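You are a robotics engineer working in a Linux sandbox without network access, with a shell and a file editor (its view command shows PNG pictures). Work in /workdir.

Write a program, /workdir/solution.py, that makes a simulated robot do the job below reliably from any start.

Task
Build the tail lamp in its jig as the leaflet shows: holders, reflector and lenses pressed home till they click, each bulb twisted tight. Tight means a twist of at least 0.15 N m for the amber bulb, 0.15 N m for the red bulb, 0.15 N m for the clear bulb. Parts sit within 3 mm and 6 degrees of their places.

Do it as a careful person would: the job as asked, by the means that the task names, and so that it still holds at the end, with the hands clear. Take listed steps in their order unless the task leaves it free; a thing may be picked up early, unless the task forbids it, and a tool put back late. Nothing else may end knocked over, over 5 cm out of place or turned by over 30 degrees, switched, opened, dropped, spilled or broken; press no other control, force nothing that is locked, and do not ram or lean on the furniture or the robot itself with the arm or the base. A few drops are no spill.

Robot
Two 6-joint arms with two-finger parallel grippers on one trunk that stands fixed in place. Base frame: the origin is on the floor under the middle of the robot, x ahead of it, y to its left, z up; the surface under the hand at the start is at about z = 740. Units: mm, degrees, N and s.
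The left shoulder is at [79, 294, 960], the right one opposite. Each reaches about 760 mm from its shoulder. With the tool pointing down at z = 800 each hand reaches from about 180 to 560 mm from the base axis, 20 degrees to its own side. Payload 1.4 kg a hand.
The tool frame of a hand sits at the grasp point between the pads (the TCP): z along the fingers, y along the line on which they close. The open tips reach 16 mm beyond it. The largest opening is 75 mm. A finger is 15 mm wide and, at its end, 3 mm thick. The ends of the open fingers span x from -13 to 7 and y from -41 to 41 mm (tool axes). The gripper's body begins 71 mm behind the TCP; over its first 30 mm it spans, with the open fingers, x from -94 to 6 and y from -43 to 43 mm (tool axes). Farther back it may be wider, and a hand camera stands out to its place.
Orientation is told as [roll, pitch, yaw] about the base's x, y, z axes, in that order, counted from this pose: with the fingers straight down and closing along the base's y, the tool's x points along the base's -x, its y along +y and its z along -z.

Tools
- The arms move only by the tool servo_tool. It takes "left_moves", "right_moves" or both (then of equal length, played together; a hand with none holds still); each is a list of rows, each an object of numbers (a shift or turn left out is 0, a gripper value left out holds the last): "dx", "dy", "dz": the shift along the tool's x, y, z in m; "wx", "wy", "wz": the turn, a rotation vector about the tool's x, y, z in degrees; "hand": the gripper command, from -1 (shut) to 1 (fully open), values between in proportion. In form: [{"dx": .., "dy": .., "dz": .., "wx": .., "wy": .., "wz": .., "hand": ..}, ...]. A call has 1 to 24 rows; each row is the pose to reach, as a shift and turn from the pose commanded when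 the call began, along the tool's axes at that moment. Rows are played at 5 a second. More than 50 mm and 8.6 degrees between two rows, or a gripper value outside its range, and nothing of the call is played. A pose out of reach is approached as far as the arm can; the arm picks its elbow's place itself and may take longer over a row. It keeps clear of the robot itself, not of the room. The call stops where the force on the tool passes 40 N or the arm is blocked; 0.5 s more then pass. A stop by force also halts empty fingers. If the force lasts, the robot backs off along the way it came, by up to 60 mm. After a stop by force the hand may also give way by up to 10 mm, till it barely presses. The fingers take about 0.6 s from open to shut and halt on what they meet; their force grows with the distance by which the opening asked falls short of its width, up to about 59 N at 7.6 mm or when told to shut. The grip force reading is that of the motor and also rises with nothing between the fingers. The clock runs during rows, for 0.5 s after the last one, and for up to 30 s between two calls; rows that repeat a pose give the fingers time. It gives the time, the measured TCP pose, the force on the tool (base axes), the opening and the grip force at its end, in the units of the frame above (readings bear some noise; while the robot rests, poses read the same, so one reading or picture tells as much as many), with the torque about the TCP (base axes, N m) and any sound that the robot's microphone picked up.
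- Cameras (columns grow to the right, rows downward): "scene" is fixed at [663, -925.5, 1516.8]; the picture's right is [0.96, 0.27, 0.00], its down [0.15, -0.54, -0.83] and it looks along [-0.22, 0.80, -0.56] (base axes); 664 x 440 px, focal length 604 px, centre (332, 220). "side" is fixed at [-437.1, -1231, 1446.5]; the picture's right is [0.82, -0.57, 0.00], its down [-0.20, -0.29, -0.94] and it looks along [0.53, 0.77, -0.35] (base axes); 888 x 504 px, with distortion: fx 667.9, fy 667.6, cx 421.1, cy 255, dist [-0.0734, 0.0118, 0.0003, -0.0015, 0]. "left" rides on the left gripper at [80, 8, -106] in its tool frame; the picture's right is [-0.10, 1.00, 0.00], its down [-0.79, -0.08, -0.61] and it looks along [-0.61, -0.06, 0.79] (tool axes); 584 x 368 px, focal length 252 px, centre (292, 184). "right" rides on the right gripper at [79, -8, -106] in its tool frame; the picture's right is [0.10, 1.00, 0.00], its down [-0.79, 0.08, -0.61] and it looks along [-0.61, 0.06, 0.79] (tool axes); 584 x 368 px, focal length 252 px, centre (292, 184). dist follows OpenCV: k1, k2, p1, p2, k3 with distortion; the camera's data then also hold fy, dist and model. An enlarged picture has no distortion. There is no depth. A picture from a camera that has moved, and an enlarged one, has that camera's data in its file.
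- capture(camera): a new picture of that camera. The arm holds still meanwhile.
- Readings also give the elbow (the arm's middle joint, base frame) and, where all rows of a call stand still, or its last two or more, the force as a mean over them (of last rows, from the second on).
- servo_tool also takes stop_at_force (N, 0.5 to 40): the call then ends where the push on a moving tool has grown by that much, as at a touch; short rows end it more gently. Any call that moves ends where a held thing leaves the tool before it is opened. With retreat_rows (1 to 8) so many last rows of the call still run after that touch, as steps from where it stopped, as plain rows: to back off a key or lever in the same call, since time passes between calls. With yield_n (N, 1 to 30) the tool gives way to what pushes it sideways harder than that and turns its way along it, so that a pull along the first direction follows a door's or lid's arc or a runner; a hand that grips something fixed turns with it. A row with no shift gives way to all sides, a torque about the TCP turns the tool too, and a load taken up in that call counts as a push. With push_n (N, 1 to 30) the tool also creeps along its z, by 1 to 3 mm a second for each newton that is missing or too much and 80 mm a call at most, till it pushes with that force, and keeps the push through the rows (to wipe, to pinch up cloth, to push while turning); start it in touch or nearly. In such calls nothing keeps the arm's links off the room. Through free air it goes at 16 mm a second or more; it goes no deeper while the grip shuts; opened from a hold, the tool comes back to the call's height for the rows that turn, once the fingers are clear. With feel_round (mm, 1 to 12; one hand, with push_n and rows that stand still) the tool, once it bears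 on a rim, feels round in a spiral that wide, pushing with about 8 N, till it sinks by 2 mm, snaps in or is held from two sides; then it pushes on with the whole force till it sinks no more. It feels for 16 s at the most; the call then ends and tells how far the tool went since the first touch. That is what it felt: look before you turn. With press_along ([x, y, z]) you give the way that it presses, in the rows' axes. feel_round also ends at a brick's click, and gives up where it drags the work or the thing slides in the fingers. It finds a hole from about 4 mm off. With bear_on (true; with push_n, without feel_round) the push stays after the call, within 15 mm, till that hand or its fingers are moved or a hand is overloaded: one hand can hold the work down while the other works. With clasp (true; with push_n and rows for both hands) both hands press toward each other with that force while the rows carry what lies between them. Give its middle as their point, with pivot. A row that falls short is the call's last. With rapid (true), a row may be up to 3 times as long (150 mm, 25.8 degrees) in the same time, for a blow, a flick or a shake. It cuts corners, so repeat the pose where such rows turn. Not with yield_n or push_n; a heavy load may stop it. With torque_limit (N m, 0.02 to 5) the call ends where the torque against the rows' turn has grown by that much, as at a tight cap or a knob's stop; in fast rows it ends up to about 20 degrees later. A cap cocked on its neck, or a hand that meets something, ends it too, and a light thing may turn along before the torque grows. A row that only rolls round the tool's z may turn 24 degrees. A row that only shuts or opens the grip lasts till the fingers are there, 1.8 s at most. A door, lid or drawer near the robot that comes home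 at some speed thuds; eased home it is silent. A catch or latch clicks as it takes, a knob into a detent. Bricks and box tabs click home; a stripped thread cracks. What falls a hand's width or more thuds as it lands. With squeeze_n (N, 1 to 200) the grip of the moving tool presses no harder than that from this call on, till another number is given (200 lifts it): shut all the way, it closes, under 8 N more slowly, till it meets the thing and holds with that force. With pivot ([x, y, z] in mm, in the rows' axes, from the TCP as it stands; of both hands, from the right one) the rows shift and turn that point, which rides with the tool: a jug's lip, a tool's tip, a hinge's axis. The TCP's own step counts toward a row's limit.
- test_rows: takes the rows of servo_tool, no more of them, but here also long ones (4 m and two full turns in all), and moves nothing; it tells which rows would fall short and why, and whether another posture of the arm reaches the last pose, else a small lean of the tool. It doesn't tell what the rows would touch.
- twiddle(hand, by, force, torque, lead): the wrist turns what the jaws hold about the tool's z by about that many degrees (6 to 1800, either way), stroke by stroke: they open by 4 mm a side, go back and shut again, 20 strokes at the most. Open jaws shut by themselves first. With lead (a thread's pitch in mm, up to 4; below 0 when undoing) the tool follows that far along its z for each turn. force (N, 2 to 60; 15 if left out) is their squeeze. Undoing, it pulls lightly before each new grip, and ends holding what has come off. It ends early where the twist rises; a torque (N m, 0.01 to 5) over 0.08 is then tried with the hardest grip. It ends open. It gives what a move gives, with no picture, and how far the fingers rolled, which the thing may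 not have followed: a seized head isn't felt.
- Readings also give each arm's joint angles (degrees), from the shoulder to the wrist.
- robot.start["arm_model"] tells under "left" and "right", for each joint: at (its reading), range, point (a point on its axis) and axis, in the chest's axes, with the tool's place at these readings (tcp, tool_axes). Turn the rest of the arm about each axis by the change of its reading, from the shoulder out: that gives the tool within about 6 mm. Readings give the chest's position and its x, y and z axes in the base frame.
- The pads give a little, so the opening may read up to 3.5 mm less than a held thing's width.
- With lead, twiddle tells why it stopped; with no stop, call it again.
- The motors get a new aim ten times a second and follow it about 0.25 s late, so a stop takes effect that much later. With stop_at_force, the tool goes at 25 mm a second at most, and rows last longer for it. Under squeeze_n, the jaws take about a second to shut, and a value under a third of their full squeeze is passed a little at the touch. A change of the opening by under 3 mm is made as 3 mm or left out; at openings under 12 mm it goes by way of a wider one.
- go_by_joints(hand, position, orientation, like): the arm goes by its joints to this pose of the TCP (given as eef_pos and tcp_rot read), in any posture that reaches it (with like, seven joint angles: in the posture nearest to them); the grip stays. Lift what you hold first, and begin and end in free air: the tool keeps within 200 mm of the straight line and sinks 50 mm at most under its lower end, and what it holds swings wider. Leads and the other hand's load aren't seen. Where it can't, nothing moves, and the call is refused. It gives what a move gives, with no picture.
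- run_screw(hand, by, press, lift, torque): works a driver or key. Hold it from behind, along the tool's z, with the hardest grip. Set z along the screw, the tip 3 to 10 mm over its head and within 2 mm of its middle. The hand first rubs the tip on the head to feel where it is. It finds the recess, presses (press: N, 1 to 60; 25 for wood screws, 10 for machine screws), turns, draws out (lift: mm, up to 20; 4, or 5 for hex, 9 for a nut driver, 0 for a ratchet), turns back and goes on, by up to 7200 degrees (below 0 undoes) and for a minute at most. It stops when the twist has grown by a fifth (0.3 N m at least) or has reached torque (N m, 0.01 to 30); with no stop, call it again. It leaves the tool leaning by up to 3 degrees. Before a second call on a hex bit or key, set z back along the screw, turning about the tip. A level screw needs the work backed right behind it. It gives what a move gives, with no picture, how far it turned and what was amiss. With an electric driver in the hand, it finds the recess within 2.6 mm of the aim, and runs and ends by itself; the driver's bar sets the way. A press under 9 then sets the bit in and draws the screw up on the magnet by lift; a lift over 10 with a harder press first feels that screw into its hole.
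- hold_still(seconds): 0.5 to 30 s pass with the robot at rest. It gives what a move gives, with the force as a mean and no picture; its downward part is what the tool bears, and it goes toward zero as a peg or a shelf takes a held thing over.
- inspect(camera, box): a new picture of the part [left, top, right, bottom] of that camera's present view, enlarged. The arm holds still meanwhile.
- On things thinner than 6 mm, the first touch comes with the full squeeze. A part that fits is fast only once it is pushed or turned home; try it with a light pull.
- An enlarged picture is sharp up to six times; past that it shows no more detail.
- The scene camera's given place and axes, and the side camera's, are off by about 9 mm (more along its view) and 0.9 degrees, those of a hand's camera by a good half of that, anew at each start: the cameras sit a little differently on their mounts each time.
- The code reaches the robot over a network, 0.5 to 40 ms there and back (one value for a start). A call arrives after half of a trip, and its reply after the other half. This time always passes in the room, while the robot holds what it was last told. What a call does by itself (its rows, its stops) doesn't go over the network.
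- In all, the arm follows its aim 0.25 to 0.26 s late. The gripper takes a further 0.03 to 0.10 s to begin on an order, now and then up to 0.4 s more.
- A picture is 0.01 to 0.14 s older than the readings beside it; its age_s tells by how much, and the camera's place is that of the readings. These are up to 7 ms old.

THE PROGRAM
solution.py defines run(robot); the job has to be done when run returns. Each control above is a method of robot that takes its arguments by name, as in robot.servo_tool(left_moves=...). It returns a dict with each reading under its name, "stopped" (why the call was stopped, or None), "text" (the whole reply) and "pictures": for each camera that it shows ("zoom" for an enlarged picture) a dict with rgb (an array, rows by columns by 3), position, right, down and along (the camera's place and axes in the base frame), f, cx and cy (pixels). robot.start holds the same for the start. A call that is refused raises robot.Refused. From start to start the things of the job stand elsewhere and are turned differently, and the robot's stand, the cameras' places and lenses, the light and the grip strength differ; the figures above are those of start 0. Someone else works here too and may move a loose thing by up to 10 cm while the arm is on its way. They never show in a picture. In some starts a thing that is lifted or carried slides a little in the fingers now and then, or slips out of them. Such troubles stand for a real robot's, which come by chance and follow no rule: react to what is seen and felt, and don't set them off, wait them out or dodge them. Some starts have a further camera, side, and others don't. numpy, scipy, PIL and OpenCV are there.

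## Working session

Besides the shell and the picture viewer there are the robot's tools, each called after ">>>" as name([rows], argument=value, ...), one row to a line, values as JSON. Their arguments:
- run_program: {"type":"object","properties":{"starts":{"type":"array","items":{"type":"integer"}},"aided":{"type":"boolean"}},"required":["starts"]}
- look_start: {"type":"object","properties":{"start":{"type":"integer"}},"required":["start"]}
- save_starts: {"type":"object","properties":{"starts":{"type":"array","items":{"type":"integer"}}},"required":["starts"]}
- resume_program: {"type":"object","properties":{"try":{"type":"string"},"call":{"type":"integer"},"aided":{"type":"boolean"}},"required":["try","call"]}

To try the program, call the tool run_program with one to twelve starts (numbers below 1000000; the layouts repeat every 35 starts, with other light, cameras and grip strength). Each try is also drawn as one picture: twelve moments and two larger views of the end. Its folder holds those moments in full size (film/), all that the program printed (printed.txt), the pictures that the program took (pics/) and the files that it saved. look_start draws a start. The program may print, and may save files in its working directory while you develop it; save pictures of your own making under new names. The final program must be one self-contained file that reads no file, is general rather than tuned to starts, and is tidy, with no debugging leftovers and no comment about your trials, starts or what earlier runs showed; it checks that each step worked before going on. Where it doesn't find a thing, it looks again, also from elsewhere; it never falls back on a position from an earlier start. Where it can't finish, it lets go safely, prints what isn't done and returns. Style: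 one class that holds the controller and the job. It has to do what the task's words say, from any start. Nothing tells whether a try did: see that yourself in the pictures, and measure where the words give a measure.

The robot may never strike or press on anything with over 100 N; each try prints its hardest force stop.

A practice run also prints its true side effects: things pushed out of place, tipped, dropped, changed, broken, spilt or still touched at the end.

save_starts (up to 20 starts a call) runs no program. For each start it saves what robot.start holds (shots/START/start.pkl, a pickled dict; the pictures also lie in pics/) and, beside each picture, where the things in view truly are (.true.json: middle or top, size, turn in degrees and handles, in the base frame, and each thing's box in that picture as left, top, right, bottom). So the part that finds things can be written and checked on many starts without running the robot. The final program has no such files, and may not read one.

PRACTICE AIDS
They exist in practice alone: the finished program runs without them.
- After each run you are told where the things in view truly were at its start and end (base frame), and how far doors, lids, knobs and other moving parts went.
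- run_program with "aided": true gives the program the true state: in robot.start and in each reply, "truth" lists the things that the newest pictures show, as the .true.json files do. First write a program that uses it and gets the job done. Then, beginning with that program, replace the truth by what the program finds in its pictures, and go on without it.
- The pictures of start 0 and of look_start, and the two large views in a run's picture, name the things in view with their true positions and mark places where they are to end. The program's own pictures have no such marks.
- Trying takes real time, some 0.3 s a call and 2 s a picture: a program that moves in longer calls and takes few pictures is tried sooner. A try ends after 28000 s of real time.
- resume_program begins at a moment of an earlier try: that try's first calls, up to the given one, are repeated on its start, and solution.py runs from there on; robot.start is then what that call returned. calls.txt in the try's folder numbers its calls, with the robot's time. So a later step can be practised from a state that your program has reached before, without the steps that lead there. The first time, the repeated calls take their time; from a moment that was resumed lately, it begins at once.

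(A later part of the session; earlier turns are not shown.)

```bash
cd /workdir; cat src/80_job.py; cat dev/full.py; cat dev/build.py; cat dev/sm.sh
```

```text
    # ------------------------------------------------------------ the job

    def fetch(self, thing):
        """Gets a thing into a grasp that can seat it and gives that move.  A thing in the way only goes aside."""
        aside = thing.aside
        for _ in range(10):
            if not self.holder_of(thing):
                if aside and not thing.aside or not self.locate(thing):
                    break
                move = self.plan(thing)
                if move.cost > HOPELESS or not self.pick(thing, move):
                    continue
            else:
                move = self.plan(thing)
            if move.final:
                return move
            self.set_down(thing, move)
        return None

    def on_jig(self, thing):
        corners = apply(inv(self.jig.T) @ thing.T, thing.corners)
        return (np.abs(corners[:, :2]) < self.jig.corners.max(0)[:2]).all(1).any()

    def clear_jig(self):
        """Moves aside what lies on the jig.  Tells whether it is then bare."""
        for _ in range(12):
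            there = [t for t in self.loose() if t.T is not None and t.kind != "housing" and self.on_jig(t)]
            if not there:
                return True
            thing = max(there, key=lambda t: apply(t.T, t.corners)[:, 2].max())
            thing.aside = True
            self.fetch(thing)
        return False

    def install(self, thing):
        """Fetches, seats and fastens one part, and sees that it sits."""
        self.heard.clear()
        if not self.left_standing(thing):
            move = (thing is not self.housing or self.clear_jig()) and self.fetch(thing)
            if not move or not self.insert(thing, move):
                return False
        if thing is self.housing:
            return self.check_housing()
        seat = self.seat(thing)
        if thing.kind == "bulb":
            fast = (self.apart(thing, thing.T, seat)[1] < 7 or self.reseat(thing)) and self.tighten(thing)
            seat = shift(z=-THREAD) @ seat
        else:
            fast = self.clicked() or self.reseat(thing) and self.clicked()
        if fast:
            self.housing.shape = join(self.housing.shape, moved(thing.shape, inv(self.housing.T) @ seat))
            thing.T, thing.home = None, True
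            self.check_housing()
        return fast

    def lay_down(self, at_all_costs=False):
        """Puts what is still held on the bench, if it can be laid down properly or has to go."""
        for hand in SIDE:
            for _ in range(4):
                thing = self.held[hand]
                if thing:
                    thing.aside = True
                    move = self.plan(thing)
                    if move.cost < AWKWARD or at_all_costs:
                        self.set_down(thing, move)
                    thing.aside = False

    def attempt(self, action, *arguments):
        """Runs a step.  One that the robot refuses, or that can't be worked out from the pictures, has failed."""
        try:
            return action(*arguments)
        except (self.robot.Refused, ValueError, IndexError) as trouble:
            print(f"{action.__name__} failed: {trouble}")
            for hand in SIDE:
                self.take_stock(hand, slack=True)
            return False

    def build(self, parts):
        """Installs the parts in their order; a part that fails is tried anew a few times."""
        while not all(thing.home for thing in parts):
            thing = next(thing for thing in parts if not thing.home)
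            thing.tries, thing.moves = thing.tries + 1, 0
            if thing.tries > 7:
                return
            if not self.attempt(self.install, thing):
                self.attempt(self.lay_down)
                if self.housing.home:
                    self.attempt(self.check_housing)
                if thing.tries > 1:
                    thing.rests = thing.all_rests

    def run(self):
        parts = sorted((t for t in self.things.values() if t.kind in FITS), key=lambda t: list(FITS).index(t.kind))
        if self.attempt(self.survey) or self.attempt(self.survey):
            self.build(parts)
        self.attempt(self.lay_down, True)
        for hand in SIDE:
            self.attempt(self.travel, hand, self.parking(hand))
        undone = [thing.name for thing in parts if not thing.home]
        print("Not done: " + ", ".join(undone) if undone else "The tail lamp is built.")
import sys
sys.path.insert(0,'/workdir/dev')
from harness import *
def run(robot):
    Dev(robot).run()
import glob
src=''.join(open(f).read() for f in sorted(glob.glob('/workdir/src/*.py')))
open('/workdir/dev/job.py','w').write(src)
#!/bin/bash
# trouble summary of runs
for d in /workdir/runs/$1*; do echo "== $(basename $d) $(tail -n1 $d/printed.txt | cut -c1-80)"; python3 - $d <<'PY'
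import sys,re
L=open(sys.argv[1]+'/log.txt').read().splitlines(); n=0; out=[]
for l in L:
    if l.startswith(' lineup'): n+=1
    if l.startswith('= insert'):
        if n>2: out.append(f"{l[2:].split(' ->')[0]} x{n}")
        n=0
    m=re.search(r'cost([\d.]+)',l)
    if l.startswith('= ') and re.search('-> False',l) and 'left_standing' not in l or 'SLID' in l or 'lineup None' in l or 'sight_seated' in l and 'None' in l: out.append(re.sub(r' t\d+$','',l.strip('= ')).replace(' -> False','!').replace(' -> None','!'))
    elif l.startswith(' plan') and float(m[1])>25: out.append(' '.join(l.split()[:6]))
    elif 'thud' in l: out.append('THUD '+l.split()[0])
    elif re.search('passed 40|blocked|left the tool|slip',l): out.append('STOP '+l.split()[0])
    elif 'Traceback' in l or 'Error' in l: out.append(l[:100])
o=[]
for x in out:
    if not o or o[-1]!=x: o.append(x)
print('; '.join(o[:28]),'...' if len(o)>28 else '')
PY
done
```

```bash
cd /workdir; cat src/10_geometry.py
```

```text
"""Builds the tail lamp in its jig: housing, holders, bulbs, reflector, lenses.

Each arm first calibrates itself by looking at the jig.  Parts are found by colour and outline
with the hand cameras, carried with grasps that a small planner picks (by way of the bench where
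one grasp will not do), and every step is checked by sound, feel and sight.
Units are mm, degrees and N.  Poses are 4 x 4 matrices in the robot's base frame.
"""
from itertools import chain, islice, tee
from types import SimpleNamespace as Record

import cv2
import numpy as np
from scipy.spatial import ConvexHull
from scipy.spatial.transform import Rotation

inv, norm = np.linalg.inv, np.linalg.norm


# ---------------------------------------------------------------- rigid motions

def pose(place=(0, 0, 0), axes=np.eye(3)):
    place, axes = np.asarray(place, float), np.asarray(axes, float)
    T = np.zeros(np.broadcast_shapes(place.shape[:-1], axes.shape[:-2]) + (4, 4))
    T[..., :3, :3], T[..., :3, 3], T[..., 3, 3] = axes, place, 1
    return T


def shift(x=0, y=0, z=0):
    return pose((x, y, z))


def about(axis, degrees):
    """Rotation matrices about x, y or z (0, 1, 2)."""
    angle = np.radians(degrees)
    R = np.zeros(np.shape(angle) + (3, 3))
    i, j = (axis + 1) % 3, (axis + 2) % 3
    R[..., axis, axis] = 1
    R[..., i, i] = R[..., j, j] = np.cos(angle)
    R[..., j, i], R[..., i, j] = np.sin(angle), -np.sin(angle)
    return R


def turn(axis, degrees):
    return pose(axes=about(axis, degrees))


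def step(d):
    """The pose for a shift d[:3] and a rotation vector d[3:]."""
    d = np.asarray(d, float)
    axes = Rotation.from_rotvec(d[..., 3:].reshape(-1, 3), degrees=True).as_matrix()
    return pose(d[..., :3], axes.reshape(d.shape[:-1] + (3, 3)))


def between(A, B):
    """The step that leads from pose A to pose B, in A's axes."""
    D = inv(A) @ B
    spin = Rotation.from_matrix(D[..., :3, :3].reshape(-1, 3, 3)).as_rotvec(degrees=True)
    return np.concatenate([D[..., :3, 3], spin.reshape(D.shape[:-2] + (3,))], -1)


def subdivide(start, poses, stride, angle):
    """The poses with as many more between them as keep each step within a stride and an angle."""
    out = []
    for A, B in zip([start, *poses], poses):
        d = between(A, B)
        n = max(1, int(np.ceil(max(norm(d[:3]) / stride, norm(d[3:]) / angle))))
        out += [A @ step(d * k / n) for k in range(1, n + 1)]
    return out


def carried(T, point=(0, 0, 0)):
    """The matrix that turns a small step of a frame's child T into the same step of the frame."""
    R, (x, y, z) = T[:3, :3], T[:3, 3] - point
    lever = np.radians([[0, -z, y], [z, 0, -x], [-y, x, 0]])
    return np.block([[R, lever @ R], [np.zeros((3, 3)), R]])


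def apply(T, points):
    return np.asarray(points, float) @ np.swapaxes(T[..., :3, :3], -1, -2) + (
        T[:3, 3] if T.ndim == 2 else T[..., None, :3, 3])


def unit(v):
    return np.asarray(v, float) / np.maximum(norm(v, axis=-1, keepdims=True), 1e-9)


def angle_between(a, b):
    return np.degrees(np.arccos(np.clip((unit(a) * unit(b)).sum(-1), -1, 1)))


def ramp(value, zero, one):
    return np.clip((value - zero) / (one - zero), 0, 1)


# ---------------------------------------------------------------- shapes
# A shape is a set of convex solids with sample points along their edges.  A row of `edges` holds
# the point, the tangent, the normals of both faces, the outward direction, the colour step that
# is expected toward the inside (zero: any) and 0, 1 or 2 for outline only, crease or paint.

ANY, BRIGHT, DARK = (0, 0, 0), (.33, .33, .33), (-.33, -.33, -.33)
CUE = {"green": (-.7, 1, -.3), "blue": (-.7, -.2, .9), "yellow": (.45, .45, -.9),
       "amber": (.8, 0, -.8), "red": (.8, -.5, -.3), "clear": (-.85, 0, 1.3), "white": BRIGHT}


def ring(radius, z, x=0, y=0, n=40):
    a = np.arange(n) * 2 * np.pi / n
    return np.c_[x + radius * np.cos(a), y + radius * np.sin(a), np.full(n, z)]


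def rect(half_x, half_y, z, x=0, y=0, radius=0):
    corners = []
    for k, (sx, sy) in enumerate(((1, 1), (-1, 1), (-1, -1), (1, -1))):
        for a in np.radians(90 * k + np.array([0, 30, 60, 90] if radius else [0])):
            corners.append((x + sx * (half_x - radius) + radius * np.cos(a),
                            y + sy * (half_y - radius) + radius * np.sin(a), z))
    return np.array(corners)


def edge_rows(a, b, gap, normals, outward, cue, kind):
    n = max(1, round(norm(b - a) / gap))
    points = a + (b - a) * (np.arange(n)[:, None] + .5) / n
    return np.c_[points, np.tile(np.r_[unit(b - a), normals, outward, cue, kind], (n, 1))]


def solid(outlines, colour=None, cue=ANY, creases=False, gap=2.):
    corners = np.vstack(outlines)
    hull = ConvexHull(corners)
    normals, rows = hull.equations[:, :3], []
    for f, neighbours in enumerate(hull.neighbors):
        for k, g in enumerate(neighbours):
            flat = normals[f] @ normals[g]
            if g > f and flat < .9998:
                a, b = corners[np.delete(hull.simplices[f], k)]
                rows.append(edge_rows(a, b, gap, np.r_[normals[f], normals[g]],
                                      unit(normals[f] + normals[g]), cue, creases and flat < .85))
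    body = Record(corners=corners, planes=np.unique(hull.equations.round(4), axis=0), colour=colour)
    return Record(edges=np.vstack(rows), solids=[body], patches=[body])


def paint(outline, colour=None, cue=ANY, gap=2., up=(0, 0, 1)):
    rows = [edge_rows(a, b, gap, np.r_[up, up], np.cross(unit(b - a), (0, 0, 1)), cue, 2)
            for a, b in zip(outline, np.roll(outline, -1, 0))]
    patches = [Record(corners=outline, colour=colour)] if colour else []
    return Record(edges=np.vstack(rows), solids=[], patches=patches)


def join(*shapes):
    return Record(edges=np.vstack([s.edges for s in shapes]),
                  solids=[b for s in shapes for b in s.solids],
                  patches=[b for s in shapes for b in s.patches])


def moved(shape, T):
    """A shape's edges and solids in the axes in which it lies at T."""
    E, R = shape.edges.copy(), T[:3, :3]
    E[:, :3], E[:, 3:15] = apply(T, E[:, :3]), (E[:, 3:15].reshape(-1, 4, 3) @ R.T).reshape(-1, 12)
    solids = [Record(corners=apply(T, b.corners), planes=b.planes @ inv(T), colour=b.colour) for b in shape.solids]
    return Record(edges=E, solids=solids, patches=solids)


def hidden(eye, points, solids, margin=.3):
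    """Which points have one of the solids between them and the eye."""
    out = np.zeros(len(points), bool)
    for body in solids:
        a = body.planes[:, :3] @ eye + body.planes[:, 3] + margin
        b = points @ body.planes[:, :3].T + body.planes[:, 3] + margin
        t = a / np.where(np.abs(a - b) < 1e-9, 1e-9, a - b)
        enter = np.where((a > 0) & (b <= 0), t, 0).max(1)
        leave = np.where((a <= 0) & (b > 0), t, 1).min(1)
        out |= ~((a > 0) & (b > 0)).any(1) & (enter < leave)
    return out


# Jig and housing share their axes: x runs from the amber end to the reflector, z is up.
BENCH_Z, JIG_TOP, BOARD_TOP = 740., 8., 10.
BENCH_X, BENCH_Y = (-520., 560.), (-256., 425.)
SOCKET_X = (-86., -24., 38.)
HOLDER_COLOURS, LAMP_COLOURS = ("green", "blue", "yellow"), ("amber", "red", "clear")
DECK, REFLECTOR_X, BORE, THREAD, RING_PITCH = 17.3, 94., 12., 2.8, 4.
FLANGE, HOLDER_TOP, GLOBE_Z, GLOBE_R, LENS_TOP, REFLECTOR_TOP = 12., 30., 34., 12.63, 57., 13.8


def jig_shape():
    parts = [solid([rect(144.3, 54.7, z) for z in (0, -7.6)], "brown", DARK)]
    profile = ((0, 0), (6.6, 0), (10.7, 1.5))
    for a in (-1, 1):
        parts.append(solid([rect(4.05 - c, 20.1, z, a * (122.85 + c)) for z, c in profile], "pale", BRIGHT, True))
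        for b in (-1, 1):
            parts.append(solid([rect(12.05, 4.05 - c, z, a * 100.05, b * (33.75 + c)) for z, c in profile],
                               "pale", BRIGHT, True))
            parts.append(solid([ring(3.9, z, a * 136.05, b * 46.05, 12) for z in (0, 1.3)], "pale", BRIGHT))
    for x, colour in zip(SOCKET_X, ("amber", "red", "white")):
        parts.append(paint(rect(18.2, 4.7, 0, x - .1, -46.5), colour, CUE[colour]))
    return join(*parts)


def housing_shape():
    parts = [solid([rect(117.8, 28.8, z) for z in (0, DECK - .3)], "black", DARK)]
    for x, colour in zip(SOCKET_X, HOLDER_COLOURS):
        parts.append(paint(ring(19.9, DECK, x), colour, CUE[colour]))
        parts.append(paint(ring(16.75, DECK, x), "black", -np.array(CUE[colour])))
        wall = np.vstack([rect(1.7, 21.2, DECK, 22.7), rect(.95, 21.2, 23, 21.95)])
        parts += [solid([wall @ about(2, 90 * k).T + (x, 0, 0)], gap=4) for k in range(4)]
    for s in (-1, 1):
        parts.append(solid([rect(.8, 26.6, z, REFLECTOR_X + s * 17.7) for z in (DECK, 21.1)], gap=4))
        parts.append(solid([rect(16.9, .8, z, REFLECTOR_X, s * 25.8) for z in (DECK, 21.1)], gap=4))
    return join(*parts)


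def holder_shape(colour):
    cue = CUE[colour]
    return join(solid([ring(11.1, 0), ring(12.82, 1.55), ring(12.82, FLANGE)], colour, cue, gap=1),
                solid([ring(16, FLANGE), ring(16, FLANGE + 2.5)], colour, cue, gap=1),
                solid([ring(12.82, FLANGE + 2.5), ring(12.82, HOLDER_TOP)], colour, cue, True, 1),
                paint(ring(9, HOLDER_TOP - 1), gap=1), paint(ring(7.8, HOLDER_TOP - 1), "bore", DARK, 1))


def bulb_shape(colour):
    glass = ((7, 18.4), (10.2, 26), (12.05, 30), (GLOBE_R, GLOBE_Z), (12.1, 38), (10.3, 42), (7.4, 45), (1, 46.95))
    return join(solid([ring(5.9, 0), ring(7.5, 1.6), ring(7.5, 18.4)], "metal", gap=1),
                solid([ring(r, z, n=32) for r, z in glass], colour, CUE[colour], gap=1))


def lens_shape(colour):
    outlines = [rect(half, half, z, radius=4.7) for half, z in ((28, 0), (28, 55), (26.1, LENS_TOP))]
    return join(solid(outlines, colour + " glass", CUE[colour], gap=1.5),
                paint(rect(27.5, 27.5, 55.8, radius=4.7), None, CUE[colour], 3))


def reflector_shape():
    top = [rect(15 - c, 22.8 - c, z) for z, c in ((7.6, 0), (REFLECTOR_TOP - 1.5, 0), (REFLECTOR_TOP, 1.5))]
    return join(solid([rect(15, 22.8, z) for z in (0, 7.6)], "black", gap=1), solid(top, "red", CUE["red"], gap=1))


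def board_shape():
    sockets = [solid([ring(13, z, 30, y, 24) for z in (BOARD_TOP, 22)], "pale", BRIGHT) for y in (-60, 0, 60)]
    return join(solid([rect(65, 95, z) for z in (0, BOARD_TOP)], "wood", (.6, 0, -.8), gap=5), *sockets)


def leaflet_shape():
    """The leaning card; its origin is the middle of its lower edge."""
    return solid([rect(210, 1, 0), rect(210, 1, 265, 0, 186)], "white", (0, 0, .7), gap=8)


def finger_shape(width):
    """The fingers as the hand's own camera sees them, in the tool's axes."""
    sections = ((16, -4.2, 6.1, 2.95), (1.1, -17.9, 5.7, 5.85), (-11, -27, 5.8, 8), (-45, -55, 5.4, 22.5))
    parts = []
    for s in (-1, 1):
        for pair in zip(sections, sections[1:]):
            parts.append(solid([[(back, s * width / 2, z), (front, s * width / 2, z),
                                 (front, s * (width / 2 + thick), z),
                                 (max(back, front - 12), s * (width / 2 + thick), z)]
                                for z, back, front, thick in pair], cue=DARK, gap=1))
    shape = join(*parts)
    E = shape.edges
    lengthwise, outer = np.abs(E[:, 5]) > .2, np.abs(E[:, 1]) > width / 2 + 1
    shape.edges = E[(lengthwise & outer) | (E[:, 2] > 15)]
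    shape.edges[:, :3] = apply(inv(step((-.3, 0, 1.4, 0, .7, 0))), shape.edges[:, :3])
    shape.solids = []
    return shape


# ---------------------------------------------------------------- the arms

SIDE = {"left": 1, "right": -1}
DOWN = np.diag([-1., 1, -1])
UPPER_ARM, FOREARM, WRIST_DROP, WRIST_TO_TCP = 264., np.array([245., 0, 60]), 74., np.array([44., 0, 166.3])
STRAIGHT = np.degrees(np.arctan2(FOREARM[2], FOREARM[0]))
JOINT_LOW = np.array([-100., -60, 24, -88, 2, -118])
JOINT_HIGH = np.array([100., 118, 160, 88, 178, 118])
STIFFNESS, FLEX = np.array([6.5, 6.5, 6.5, .35, .33, .3]), .14
JOINT_SPREAD, MOUNT_SPREAD = (.6, .6, 1.2, 3, 2.5, 3), (3.5, 3.5, 7, .5, .5, .5)
JOINT_PLAY = (.15, .15, .2, .7, .7, .7)
FULL_OPEN, JAW_GAP, PAD = 75., 5.5, np.array([-1.5, 0, 8])
HOVER, REGRASP, AWKWARD, HOPELESS = 60., 5., 100., 140.
SQUEEZE, BEARING = 50., 18.
TIGHT, WRIST_FRICTION = .15, .06
SLAB_FRONT, SLAB_TOP = 161., -99.
CELL, MAP_CORNER, MAP_CELLS = 2., np.array([0., -800.]), (520, 800)


def chart(points):
    """A map of the bench on which the hull of some points is marked."""
    area = np.zeros(MAP_CELLS, np.uint8)
    fill(area, ((points[:, :2] - MAP_CORNER) / CELL)[:, ::-1] - .5)
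    return area


def under(values, points):
    """The values of a map of the bench under some points."""
    cell = np.clip((points[..., :2] - MAP_CORNER) / CELL, 0, np.array(MAP_CELLS) - 1).astype(int)
    return values[cell[..., 0], cell[..., 1]]


def arm_links(hand, shoulder, q):
    """The tool's pose, the elbow, the forearm's end and the wrist's axes at joint angles q."""
    s = SIDE[hand]
    swing = about(2, -s * q[..., 0])
    upper = swing @ about(1, q[..., 1])
    fore = upper @ about(1, q[..., 2] - 90)
    wrist = fore @ about(1, q[..., 3] - 90)
    axes = wrist @ about(0, s * (q[..., 4] - 90)) @ about(2, s * q[..., 5]) @ DOWN
    elbow = shoulder + 20 * swing[..., 0] + UPPER_ARM * upper[..., 2]
    end = elbow + fore @ FOREARM
    return pose(end - WRIST_DROP * wrist[..., 2] + axes @ WRIST_TO_TCP, axes), elbow, end, wrist


def arm_joints(hand, shoulder, T):
    """The joint angles for tool poses T; a straight elbow tells that it is too far."""
    s, axes = SIDE[hand], T[..., :3, :3]
    centre = T[..., :3, 3] - axes @ WRIST_TO_TCP - shoulder
    swing = np.degrees(np.arctan2(centre[..., 1], centre[..., 0]))
    M = about(2, -swing) @ axes @ DOWN
    pitch = np.arctan2(M[..., 0, 2], M[..., 2, 2])
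    out = norm(centre[..., :2], axis=-1) - 20 + WRIST_DROP * np.sin(pitch)
    up = centre[..., 2] + WRIST_DROP * np.cos(pitch)
    span, fore = np.hypot(out, up), norm(FOREARM)
    lean = np.arccos(np.clip((UPPER_ARM ** 2 + span ** 2 - fore ** 2) / (2 * UPPER_ARM * span), -1, 1))
    bend = np.arccos(np.clip((span ** 2 - UPPER_ARM ** 2 - fore ** 2) / (2 * UPPER_ARM * fore), -1, 1))
    q2 = np.degrees(np.arctan2(out, up) - lean)
    q3 = np.degrees(bend) + STRAIGHT
    return np.stack([-s * swing, q2, q3, np.degrees(pitch) - q2 - q3 + 180,
                     90 - s * np.degrees(np.arcsin(np.clip(M[..., 1, 2], -1, 1))),
                     s * np.degrees(np.arctan2(M[..., 1, 0], M[..., 1, 1]))], -1)


def paced(hand, shoulder, start, poses):
    """The tool poses with more between them where the elbow is nearly straight, as it follows only slowly there."""
    out, ahead = [start], list(poses)[::-1]
    while ahead:
        q = arm_joints(hand, shoulder, np.array([out[-1], ahead[-1]]))
        if np.ptp(1 / np.sin(np.radians(np.clip(q[:, 2] - STRAIGHT, 8, 90)))) > .25:
            ahead.append(arm_links(hand, shoulder, q.mean(0))[0])
        else:
            out.append(ahead.pop())
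    return out[1:]


def friction(q):
    """By how many degrees each joint trails its command; the wrist's trails more as it bears more of the hand."""
    return np.array([.03, .26, .05, .34 + .42 * abs(np.sin(np.radians(q[1:4].sum()))), .44, .45])


def camera_mount(hand):
    s = SIDE[hand]
    axes = Rotation.from_matrix([[-.0975 * s, -.787, -.6092], [.9952, -.077 * s, -.0597 * s], [0, -.6121, .7908]])
    return pose((79.45, 7.8 * s, -107.2), axes.as_matrix())


def hand_points(width):
    """Points on the outside of the fingers, the gripper and its camera, in the tool's axes."""
    points = []
    for z, back, thick in ((16, -4.5, 3), (11, -9.5, 4), (6, -14, 5), (0, -20, 6), (-11, -33, 8), (-23, -52, 14),
                           (-35, -70, 20), (-47, -86, 25), (-60, -94, 26)):
        for x in np.linspace(back, 6.2, int((6 - back) / (8 if z > 0 else 20)) + 2):
            points += [(x, s * (width / 2 + y), z) for s in (-1, 1) for y in (0, thick)]
    points += [(x, y, -72) for x in (-94, -60, -28, 6) for y in np.linspace(-56, 56, 8)]
    points += [(x, y, -100) for x in (-94, 6) for y in (-45, -15, 15, 45)]
    points += [(x, 0, -110) for x in (25, 40, 55)]
    cube = np.array([(x, y, z) for x in (-15, 15) for y in (-22, 0, 22) for z in (-15, 15)])
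    return np.vstack([points, cube @ about(1, -37).T + (88, 0, -118)])


HAND_CORNERS = np.vstack([hand_points(0)[-12:], rect(50, 45, -100, -44), rect(50, 63, -60, -44),
                          rect(38, 57.5, -35, -32), rect(19.5, 45.5, -11, -13.5), rect(5.4, 40.5, 16, .8)])


# ---------------------------------------------------------------- pictures

def project(view, points):
    """Pixels of points that are given in the camera's axes."""
    return points[..., :2] / np.maximum(points[..., 2:], 1) * view.f + view.centre


def pixels(view, T, points):
    return project(view, apply(inv(view.T) @ T, points))


def on_plane(view, pixel, z):
    ray = view.T[:3, :3] @ np.r_[(np.asarray(pixel) - view.centre) / view.f, 1]
    return view.T[:3, 3] + ray * (z - view.T[2, 3]) / min(ray[2], -1e-3)


def fill(image, outline, value=1):
    hull = cv2.convexHull((np.clip(outline, -4000, 4000) * 8).astype(np.int32))
    cv2.fillConvexPoly(image, hull, value, cv2.LINE_8, 3)


def visible_edges(view, shape, T, mask):
    """The shape's edge samples that show when it lies at T in the camera's axes."""
    E, eye = shape.edges, inv(T)[:3, 3]
    sight = unit(eye - E[:, :3])
    facing1, facing2 = (sight * E[:, 6:9]).sum(1), (sight * E[:, 9:12]).sum(1)
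    outline = (facing1 > 0) != (facing2 > 0)
    keep = outline | ((np.minimum(facing1, facing2) > .12) & (E[:, 18] > 0))
    E, outline = E[keep], outline[keep]
    X = apply(T, E[:, :3])
    u = project(view, X)
    keep = (X[:, 2] > 30) & (u > 3).all(1) & (u < view.size - 4).all(1)
    column, row = u[keep].round().astype(int).T
    keep[keep] = ~mask[row, column]
    if keep.sum() > 400:
        # Far and finely drawn edges must not outweigh near ones: one sample is kept in each small square.
        squares = (u[keep] * 90 / view.f).astype(int) @ (1, 1000)
        keep[keep] = np.isin(np.arange(len(squares)), np.unique(squares, return_index=True)[1])
    keep[keep] = ~hidden(eye, E[keep, :3] + 1.3 * E[keep, 6:9] * (E[keep, 18:] > 1), shape.solids)
    E, X, u, outline = E[keep], X[keep], u[keep], outline[keep]
    if len({body.colour for body in shape.solids}) == 1:
        outline &= ~hidden(eye, 2 * E[:, :3] - eye, shape.solids)
    tangent = project(view, X + E[:, 3:6] @ T[:3, :3].T * .1) - u
    outward = project(view, X + E[:, 12:15] @ T[:3, :3].T * .1) - u
    normal = unit(tangent[:, ::-1] * (1, -1))
    normal *= np.where((normal * outward).sum(1) < 0, -1, 1)[:, None]
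    return E[:, :3], u, normal, E[:, 15:18] * (outline | (E[:, 18] > 1))[:, None]


def edge_response(view, u, normal, cue, reach):
    """How strong a fitting edge the picture has at each pixel along the normals, out to one beyond reach."""
    line = u[:, None] + np.arange(-reach - 2, reach + 2.01)[None, :, None] * normal[:, None]
    across = (normal[:, ::-1] * (1, -1))[:, None]
    profile = sum(cv2.remap(view.smooth, (line + k * across).astype(np.float32), None, cv2.INTER_LINEAR,
                            borderMode=cv2.BORDER_REPLICATE) for k in (-1.2, 0, 1.2)) / 3
    slope = (profile[:, :-2] - profile[:, 2:]) / 2
    r = np.where(cue.any(1)[:, None], (slope * cue[:, None]).sum(2), np.sqrt((slope ** 2).mean(2)))
    return r, np.maximum(r[:, 1:-1], 0) * (r[:, 1:-1] >= r[:, :-2]) * (r[:, 1:-1] > r[:, 2:])


def nearest_edges(view, u, normal, cue, reach):
    """How far along each normal the picture has a fitting edge, and how strong it is."""
    r, peaks = edge_response(view, u, normal, cue, reach)
    merit = np.sqrt(peaks) * np.exp(-.5 * np.linspace(-1, 1, 2 * reach + 1) ** 2)
    k, j = merit.argmax(1) + 1, np.arange(len(u))
    a, b, c = r[j, k - 1], r[j, k], r[j, k + 1]
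    offset = k - 1 - reach + np.clip(.5 * (a - c) / np.minimum(a - 2 * b + c, -1e-6), -.5, .5)
    return offset, b * (merit.max(1) > 0)


def edge_motion(view, T, X, normal):
    """By how many pixels edge samples move along their normals for small steps of their shape."""
    Y = apply(T, X)
    g = np.c_[normal, -(normal * Y[:, :2]).sum(1) / Y[:, 2]] / Y[:, 2:] * view.f @ T[:3, :3]
    return np.c_[g, np.radians(np.cross(X, g))]


def sharpness(view):
    """Within how many pixels an edge is still the same edge."""
    return 2 + view.f / 700


def likely_poses(view, shape, T, cov, mask, count):
    """The poses, within the covariance round T, at which most of a shape's edges meet edges of the picture."""
    local, root, width = inv(view.T) @ T, np.linalg.cholesky(cov), sharpness(view)
    samples = visible_edges(view, shape, local, mask)
    X, u, normal, cue = (a[::len(a) // 250 + 1] for a in samples)
    if len(X) < 15:
        return []
    J = edge_motion(view, local, X, normal) @ root
    _, sizes, modes = np.linalg.svd(J / np.sqrt(len(X)), full_matrices=False)
    ticks = [np.arange(-n, n + 1) * 3.2 / max(n, 1) for n in np.minimum(4 * sizes[:3] / width, 16).astype(int)]
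    Z = np.stack(np.meshgrid(*ticks), -1).reshape(-1, 3) @ modes[:3]
    Z = Z[norm(Z, axis=1) < 3.6]
    offsets = np.clip(Z @ J.T, -150, 150).round().astype(int)
    reach = np.abs(offsets).max() + 4
    trust = ramp(edge_response(view, u, normal, cue, reach)[1], .7, 5)
    near = np.maximum.reduce([np.roll(trust, k, 1) * np.exp(-(k / width) ** 2) for k in range(-4, 5)])
    merit = 2 * near[np.arange(len(X)), offsets + reach].mean(1) - (Z ** 2).sum(1) / 60
    poses = []
    while len(poses) < count and np.isfinite(merit.max()):
        k = merit.argmax()
        poses.append(T @ step(root @ Z[k]))
        merit[((offsets - offsets[k]) ** 2).mean(1) < (1.5 * width) ** 2] = -np.inf
    return poses


def fit_edges(view, shape, T, cov, reach, mask, start=None):
    """Moves a shape, expected at T with covariance cov, onto the picture's edges.

    Gives its pose, the picture's information about it and the share of its edges that were found."""
    expected = inv(view.T) @ T
    T, stiffness = expected if start is None else inv(view.T) @ start, inv(cov)
    finest = sharpness(view)
    for reach in np.geomspace(max(reach, finest), finest, 5 if reach > 2.5 * finest else 3).round().astype(int):
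        X, u, normal, cue = visible_edges(view, shape, T, mask)
        if len(X) < 15:
            return None
        offset, strength = nearest_edges(view, u, normal, cue, reach)
        target, trust = u + offset[:, None] * normal, ramp(strength, .7, 3.5)
        # Neighbouring samples share their errors, so many of them count as no more than sixty.
        share = min(1., 60 / len(X)) / (.3 + view.f / 2500) ** 2
        for scale in reach / np.array([1.5, 2, 2.5, 2.5]):
            miss = ((target - project(view, apply(T, X))) * normal).sum(1)
            J = edge_motion(view, T, X, normal)
            weight = share * trust / (1 + (miss / scale) ** 2) ** 2
            information = J.T @ (J * weight[:, None])
            T = T @ step(np.linalg.solve(information + stiffness,
                                         J.T @ (weight * miss) + stiffness @ between(T, expected)))
    found, off = (np.abs(miss) < finest * .55) & (trust > .15), between(expected, T)
    return Record(T=view.T @ T, information=information, found=found.mean(), count=len(X), points=X, hits=found,
                  merit=2 * found.mean() - off @ stiffness @ off / 60)


def ring_strength(view, T):
    """How clearly a picture shows the rings on the top of a lens at T; about .5 where they are, under .2 elsewhere."""
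    x, y = np.meshgrid(*2 * [np.arange(-28, 28.1, .5)])
    u = pixels(view, T, np.stack([x, y, np.full_like(x, LENS_TOP - 1)], -1)).astype(np.float32)
    top = cv2.remap(np.log(view.smooth + 8).mean(2), u, None, cv2.INTER_LINEAR, borderMode=cv2.BORDER_REPLICATE)
    ripple = cv2.GaussianBlur(top, (0, 0), 1) - cv2.GaussianBlur(top, (0, 0), 2.5)
    ripple /= np.sqrt(cv2.GaussianBlur(ripple ** 2, (0, 0), 4)) + .001
    radius = np.hypot(x, y)[10:-10, 10:-10]
    disc = (radius > 3) & (radius < 23)
    waves = [(disc * wave(2 * np.pi * radius / RING_PITCH)).astype(np.float32) for wave in (np.cos, np.sin)]
    return np.hypot(*(cv2.matchTemplate(ripple, wave, cv2.TM_CCORR) for wave in waves)).max() / disc.sum()
```

```bash
cd /workdir; cat src/15_things.py src/20_arms.py
```

```text
# ---------------------------------------------------------------- colours and things

# Ranges of log(red / green), log(blue / green) and log(brightness), all against the bench top.
COLOURS = {
    "brown": ((.12, .55), (-.4, .15), (-2.2, -.45)),
    "black": ((-.2, .1), (-.05, .5), (-4, -.7)),
    "wood": ((.1, .4), (-.6, -.12), (-1, .4)),
    "white": ((-.15, .05), (.07, .4), (-.6, 1)),
    "pale": ((-.15, .1), (-.15, .3), (-.5, 1)),
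    "green": ((-2, -.25), (-1.2, .1), (-2.5, .5)),
    "blue": ((-2, -.15), (.35, 2), (-2.5, .5)),
    "yellow": ((0, .3), (-4, -.62), (-2, .6)),
    "amber": ((.33, .8), (-4, -.62), (-2, .6)),
    "red": ((.58, 3), (-.25, .6), (-2.5, .5)),
    "clear": ((-.2, .04), (.06, .3), (-.65, 1)),
    "metal": ((-.2, .1), (.03, .3), (-1, 1)),
    "amber glass": ((.09, .65), (-1.6, -.085), (-1.3, .6)),
    "red glass": ((.1, 1.6), (-.09, .2), (-1.6, .5)),
    "clear glass": ((-.2, .02), (.03, .3), (-.7, 1)),
}


# How the parts go in, in the leaflet's order: the heights over its seat at which a part clears its neighbours,
# clears the rim and catches, its play to the sides, the gap that the jaws have room to open by, the most that
# it is pressed with, and by how many degrees it may lie askew between the open jaws.
FITS = {"housing": Record(hover=40, entry=11, catch=0, play=3.6, gap=JAW_GAP, press=0, skew=0),
        "holder": Record(hover=40, entry=12, catch=6, play=3.2, gap=2.6, press=27, skew=24),
        "bulb": Record(hover=40, entry=12, catch=0, play=2.4, gap=JAW_GAP, press=0, skew=26),
        "reflector": Record(hover=34, entry=4, catch=1, play=2, gap=3, press=33, skew=24),
        "lens": Record(hover=72, entry=6, catch=1, play=2, gap=3, press=33, skew=14)}


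def alike(one, other):
    """Whether two colours can be taken for each other."""
    return all(a[0] < b[1] - .05 and b[0] < a[1] - .05 for a, b in zip(COLOURS[one], COLOURS[other]))


def make_thing(kind, colour, shape, symmetry, tilts=(0,), falls=()):
    """symmetry tells in how many turns about its z it looks the same; 0 stands for round.

    It rests at one of the tilts, or after a fall at one of the falls."""
    corners = np.vstack([body.corners for body in shape.solids])
    middle = (corners.min(0) + corners.max(0)) / 2
    rests = []
    for tilt in tilts + falls:
        T = turn(1, tilt) @ shift(*-middle)
        rests.append(shift(z=-apply(T, corners)[:, 2].min()) @ T)
    return Record(kind=kind, colour=colour, shape=shape, symmetry=symmetry, rests=rests[:len(tilts)], all_rests=rests,
                  corners=corners, middle=middle, radius=norm(corners - middle, axis=1).max(),
                  T=None, home=False, aside=False, tries=0, moves=0)


def make_grasps(thing, hold, width, leans, floor=-np.inf, cost=0., seats=True):
    """The ways to grip a thing.  Each has the tool's poses in the thing's axes for all turns that don't show.

    The hold's origin comes between the pads, which close along its y.  Coming from above, the fingers
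    stay higher on the thing than floor.  A grasp is worse for seating where the hand's camera sees a
    bulb's base hidden behind its globe."""
    turns = turn(2, np.linspace(0, 360, thing.symmetry or 24, endpoint=False))
    grasps = []
    for lean in leans:
        G = hold @ turn(1, lean) @ pose(axes=DOWN) @ shift(*-PAD)
        if abs(lean) < 75:
            G = shift(z=max(floor - apply(G, hand_points(width)[:36])[:, 2].min(), 0)) @ G
        grasps.append(Record(poses=turns @ G, point=hold[:3, 3], width=width, lean=lean,
                             cost=cost + (thing.kind in ("reflector", "lens")) * (lean / 30) ** 2 * seats,
                             seating=4 * (thing.kind == "bulb" and 12 < lean < 60) if seats else 999))
    return grasps


def list_things():
    things = {"jig": make_thing("jig", "brown", jig_shape(), 1),
              "leaflet": make_thing("leaflet", "white", leaflet_shape(), 1),
              "board": make_thing("board", "wood", board_shape(), 1),
              "housing": make_thing("housing", "black", housing_shape(), 1)}
    for colour in LAMP_COLOURS:
        things[colour + " lens"] = make_thing("lens", colour + " glass", lens_shape(colour), 4, falls=(90, 180))
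    for colour in HOLDER_COLOURS:
        things[colour + " holder"] = make_thing("holder", colour, holder_shape(colour), 0, (0, 101.6, 73.1, 88), (180,))
    things["reflector"] = make_thing("reflector", "red", reflector_shape(), 2, falls=(90, 180))
    for colour in LAMP_COLOURS:
        things[colour + " bulb"] = make_thing("bulb", colour, bulb_shape(colour), 0, (81,))
    # The holds that can't seat a part serve to bring it nearer (by a socket's walls, by the ends, by the upper
    # edge) or to turn it right way up after a fall.
    overturning = (-180, -132, -120, -90, 90, 120, 132)
    holds = {"housing": [(shift(x, 0, 10) @ turn(2, spin), 57.6, range(-36, 37, 12), 2.5, abs(x) / 30)
                         for x in (0, -30, 30) for spin in (0, 180)]
                        + [(shift(x, 0, 20) @ turn(2, spin), 47.5, (-54, -48, -36), DECK - .5, 6, False)
                           for x in SOCKET_X[1:] for spin in (90, -90)],
             "holder": [(shift(z=25), 25.6, range(-72, 73, 6), 19),
                        (shift(z=25), 29.5, range(-114, -77, 6), 19, 0, False),
                        (shift(z=17), 31, [*range(-150, -119, 6), *range(78, 127, 6)], 19, 0, False)]
                       + [(shift(z=15) @ turn(0, s), HOLDER_TOP, [0], -np.inf, 5, False) for s in (90, -90)],
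             "bulb": [(shift(z=GLOBE_Z), 2 * GLOBE_R, range(-132, 133, 6))]
                     + [(shift(z=23.5) @ turn(0, s) @ shift(z=3), 47, [0], -np.inf, 5, False) for s in (90, -90)],
             "reflector": [(shift(z=10), 45.6, range(-48, 49, 12), 5.3),
                           (shift(z=10) @ turn(2, 90), 30, range(-48, 49, 12), 5.3, .3),
                           (shift(z=5), 45.6, overturning, -np.inf, 1, False)],
             "lens": [(shift(z=38), 56, range(-48, 49, 12)), (shift(-12, 0, 46), 56, (-60, -54, -48), 0, 3, False),
                      (shift(z=26), 56, overturning, -np.inf, 1, False)]}
    for name, thing in things.items():
        thing.name = name
        thing.grasps = [grasp for hold in holds.get(thing.kind, ()) for grasp in make_grasps(thing, *hold)]
    return things


def askew(thing, point, degrees):
    """A thing's pose when it is turned on the spot about one of its points."""
    spot = shift(*apply(thing.T, point))
    return spot @ turn(2, degrees) @ inv(spot) @ thing.T


def middle_of(thing):
    return apply(thing.T, thing.middle)


def painted(view, thing, T):
    """For each of a thing's colours, the pixels that would show it."""
    labels, names, eye = np.zeros(view.size[::-1], np.uint8), [None], apply(inv(T), view.T[:3, 3])
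    patches = [p for p in thing.shape.patches if p.colour and (hasattr(p, "planes") or eye[2] > p.corners[0, 2])]
    to_camera = inv(view.T) @ T
    for patch in sorted(patches, key=lambda p: round(p.corners.mean(0) @ T[2, :3], 2)):
        if patch.colour not in names:
            names.append(patch.colour)
        fill(labels, project(view, apply(to_camera, patch.corners)), names.index(patch.colour))
    return {name: labels == k for k, name in enumerate(names) if name}


def covered(view, T, points):
    """The pixels behind the hull of those points that lie before the camera."""
    area, X = np.zeros(view.size[::-1], np.uint8), apply(inv(view.T) @ T, points)
    if (X[:, 2] > 20).any():
        fill(area, project(view, X[X[:, 2] > 20]))
    return area > 0


def grown(mask, by):
    return cv2.dilate(mask.astype(np.uint8), np.ones((2 * by + 1, 2 * by + 1), np.uint8)) > 0


class TailLampJob:
    """The controller of both arms and the job."""

    def __init__(self, robot):
        self.robot, self.reading = robot, robot.start
        self.chest = np.array(robot.start["chest position"], float)
        self.shoulder = {h: self.chest + np.r_[robot.start["arm_model"][h]["point"][0][:2], 0] for h in SIDE}
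        self.joint_offset = {h: np.zeros(6) for h in SIDE}
        self.arm_offset = {h: np.zeros(3) for h in SIDE}
        self.mount = {h: camera_mount(h) for h in SIDE}
        self.wanted = {h: self.read_pose(h) for h in SIDE}
        self.commanded = dict(self.wanted)
        self.sense = {h: np.zeros(6) for h in SIDE}
        self.tint = {h: np.ones(3) for h in SIDE}
        self.held = {h: None for h in SIDE}
        self.rounds = {h: 0 for h in SIDE}
        self.heard, self.taken, self.failed = [], [], []
        self.sightings, self.solved = [], np.zeros(30)
        self.things = list_things()
        self.jig, self.housing = self.things["jig"], self.things["housing"]

    # ------------------------------------------------------------ kinematics

    def links(self, hand, q):
        """arm_links for the true arm at the motors' angles q."""
        return arm_links(hand, self.shoulder[hand] + self.arm_offset[hand], q + self.joint_offset[hand])

    def joints_for(self, hand, T):
        """The motors' angles that put the tool truly at the poses T."""
        return arm_joints(hand, self.shoulder[hand] + self.arm_offset[hand], T) - self.joint_offset[hand]

    def bulk(self, hand, T, points):
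        """Points of the hand and points round the wrist at the true tool poses T."""
        _, _, end, wrist = self.links(hand, self.joints_for(hand, T))
        centre = T[..., :3, 3] - T[..., :3, :3] @ WRIST_TO_TCP
        balls = np.stack([end, centre, centre - 50 * wrist[..., 0], centre + 55 * wrist[..., 0]], -2)
        balls = balls[..., None, :] + 42 * np.vstack([np.eye(3), -np.eye(3)])
        return np.concatenate([apply(T, points), balls.reshape(T.shape[:-2] + (24, 3))], -2)

    def margin(self, hand, T):
        """About how many degrees the arm keeps from its joints' ends and its trunk at the true tool poses T."""
        q = self.joints_for(hand, T)
        inside = np.minimum(q - JOINT_LOW, JOINT_HIGH - q).min(-1)
        stretch = q[..., 2] + self.joint_offset[hand][2] - JOINT_LOW[2] + 4
        x, y, z = np.moveaxis(self.bulk(hand, T, HAND_CORNERS) - self.chest, -1, 0)
        slab = np.maximum(x - SLAB_FRONT, z - SLAB_TOP).min(-1)
        posts = np.minimum(np.maximum(x - 145, np.abs(y) - 15), np.maximum(np.hypot(x - 60, np.abs(y) - 300) - 73, z - 84))
        return np.minimum.reduce([inside, stretch, slab - 5, posts.min(-1) / 2.5 + 2])

    def read_pose(self, hand):
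        axes = Rotation.from_euler("xyz", self.reading[hand + "_tcp_rot"], degrees=True).as_matrix()
        return pose(self.reading[hand + "_eef_pos"], axes @ DOWN)

    def true_pose(self, hand, T):
        return self.links(hand, arm_joints(hand, self.shoulder[hand], T))[0]

    def motor_pose(self, hand, T):
        return arm_links(hand, self.shoulder[hand], self.joints_for(hand, T))[0]

    def tool(self, hand):
        """Where the tool truly is."""
        return self.true_pose(hand, self.read_pose(hand))

    def aim(self, hand):
        """Where the tool is truly meant to be."""
        return self.true_pose(hand, self.wanted[hand])

    def width(self, hand):
        return self.reading[hand + "_width"]

    def force(self, hand):
        return np.array(self.reading[hand + "_wrist_force"])

    def height(self, hand):
        """How high the tool is; the arm bends under a load, which the motors don't tell."""
        return self.tool(hand)[2, 3] + FLEX * self.force(hand)[2]

    # ------------------------------------------------------------ moving

    def call(self, name, **arguments):
        reply = getattr(self.robot, name)(**arguments)
        if "clock" in reply:
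            self.reading = reply
            self.heard += [line for line in reply["text"].splitlines() if line.startswith("heard")]
        return reply

    def play(self, hand, path, opening=None, rest=0, stride=40., load=0, **options):
        """Moves through the true tool poses of a path.  Gives the reason if it was stopped.

        Each joint is commanded ahead by the angle that its friction holds it back, and by the angle
        that it gives when the pads bear straight down with the load."""
        shoulder, wanted = self.shoulder[hand], self.wanted[hand]
        poses = subdivide(wanted, [self.motor_pose(hand, T) for T in path], stride, 7.2)
        ahead, q, slowed = [], arm_joints(hand, shoulder, wanted), paced(hand, shoulder, wanted, poses)
        rest += 4 * (len(slowed) > len(poses))
        for T in slowed:
            q, before = arm_joints(hand, shoulder, T), q
            self.sense[hand] = np.clip(self.sense[hand] + (q - before) / .04, -1, 1)
            heights = (arm_links(hand, shoulder, q + np.eye(7, 6) / 100)[0] @ np.r_[PAD, 1])[:, 2]
            torques = load * np.degrees(heights[6] - heights[:6]) / 10
            ahead.append(arm_links(hand, shoulder, q + friction(q) * self.sense[hand] + torques / STIFFNESS)[0])
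        ahead = subdivide(self.commanded[hand], ahead, 49, 8.5)
        ahead += (ahead or [self.commanded[hand]])[-1:] * rest
        self.wanted[hand], stopped = (poses or [wanted])[-1], None
        for first in range(0, len(ahead), 24):
            rows = self.rows(hand, ahead[first:first + 24], opening)
            reply = self.call("servo_tool", **{hand + "_moves": rows}, **options)
            self.commanded[hand] = ahead[first:first + 24][-1]
            stopped = reply["stopped"] or ("out of reach" if "out of reach" in reply["text"] else None)
            if stopped:
                break
        if stopped:
            self.take_stock(hand, slack=True)
        return stopped

    def rows(self, hand, poses, opening=None):
        steps = between(self.commanded[hand], np.array(poses)) * (.001, .001, .001, 1, 1, 1)
        for before, spin in zip(steps[:, 3:], steps[1:, 3:]):
            if norm(spin - before) > 180:
                spin -= 360 * unit(spin)
        grip = {} if opening is None else {"hand": float(np.clip(2 * opening / FULL_OPEN - 1, -1, 1))}
        return [dict(zip(("dx", "dy", "dz", "wx", "wy", "wz"), d), **grip) for d in steps.tolist()]

    def in_reach(self, hand, path):
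        """Asks the robot whether it can follow a path of true tool poses."""
        poses = self.motor_pose(hand, np.array(path)[::-(len(path) // 25 + 1)][::-1])
        return "fall short" not in self.call("test_rows", **{hand + "_moves": self.rows(hand, poses)})["text"]

    def take_stock(self, hand, slack=False):
        """Goes on from where the arm has come to rest, in free air or after a stop."""
        self.wanted[hand] = self.read_pose(hand)
        self.sense[hand] = self.sense[hand] * (not slack)
        q = arm_joints(hand, self.shoulder[hand], self.wanted[hand])
        self.commanded[hand] = arm_links(hand, self.shoulder[hand], q + friction(q) * self.sense[hand])[0]

    def joint_path(self, hand, start, goal):
        a, b = self.joints_for(hand, start), self.joints_for(hand, goal)
        d = between(start, goal)
        n = int(max(np.abs(b - a).max() / 7, norm(d[3:]) / 7, norm(d[:3]) / 34)) + 1
        return self.links(hand, a + (b - a) * np.arange(1, n + 1)[:, None] / n)[0]

    # ------------------------------------------------------------ pictures

    def picture(self, hand, points=None, pad=1.15):
        """A picture from a hand's camera, enlarged to the given points if there are any."""
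        self.take_stock(hand)
        shown = self.robot.start["pictures"][hand]
        size = np.array(shown["rgb"].shape[1::-1])
        box = None
        if points is not None:
            whole = Record(f=shown["f"], centre=np.array([shown["cx"], shown["cy"]]))
            u = np.clip(project(whole, apply(inv(self.tool(hand) @ self.mount[hand]), points)), 0, size)
            half = size / 2 * max((np.ptp(u, axis=0) / size).max() * pad, .2)
            if half[0] < .45 * size[0]:
                middle = np.clip((u.min(0) + u.max(0)) / 2, half, size - half)
                box = [int(v) for v in np.r_[middle - half, middle + half].round()]
        if box:
            shot = self.call("inspect", camera=hand, box=box)["pictures"]["zoom"]
        else:
            shot = self.call("capture", camera=hand)["pictures"][hand]
        return self.make_view(hand, shot, self.width(hand))

    def make_view(self, hand, shot, width):
        axes = Rotation.from_matrix(np.array([shot["right"], shot["down"], shot["along"]]).T).as_matrix()
        rgb = np.asarray(shot["rgb"])
        view = Record(hand=hand, rgb=rgb, f=shot["f"], centre=np.array([shot["cx"], shot["cy"]]) - .5,
                      size=np.array(rgb.shape[1::-1]), width=width, colours={}, found=0,
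                      smooth=cv2.GaussianBlur(rgb.astype(np.float32), (0, 0), .6 + shot["f"] / 2000),
                      joints=arm_joints(hand, self.shoulder[hand], pose(shot["position"], axes) @ inv(camera_mount(hand))))
        self.place_view(view)
        return view

    def place_view(self, view):
        """Sets a view's camera pose and the mask of the hand itself from the present calibration."""
        view.T = self.links(view.hand, view.joints)[0] @ self.mount[view.hand]
        mask, to_camera = np.zeros(view.size[::-1], np.uint8), inv(self.mount[view.hand])
        sections = ((16.5, -5, 3.2), (1, -19, 6.2), (-11, -30, 8.5), (-45, -70, 23.5), (-66, -90, 25))
        for s in (-1, 1):
            for pair in zip(sections, sections[1:]):
                corners = [(x, s * (view.width / 2 + y), z) for z, back, thick in pair
                           for x, y in ((back, 0), (6.5, 0), (6.5, thick))]
                fill(mask, project(view, apply(to_camera, corners)))
        fill(mask, project(view, apply(to_camera, np.vstack([rect(50, 63, z, -43) for z in (-62, -100)]))))
        grow = 2 * int(1.5 + view.f / 250) + 1
        view.mask = cv2.dilate(mask, np.ones((grow, grow), np.uint8)) > 0

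    def viewpoint(self, hand, point, distance, yaw, pitch, roll=0, raised=16):
        """The tool pose that puts a point so many degrees above the middle of the picture."""
        axes = about(2, yaw) @ about(1, pitch) @ about(0, roll) @ DOWN
        sight = self.mount[hand] @ turn(0, raised) @ (0, 0, distance, 1)
        return pose(point - axes @ sight[:3], axes)
```

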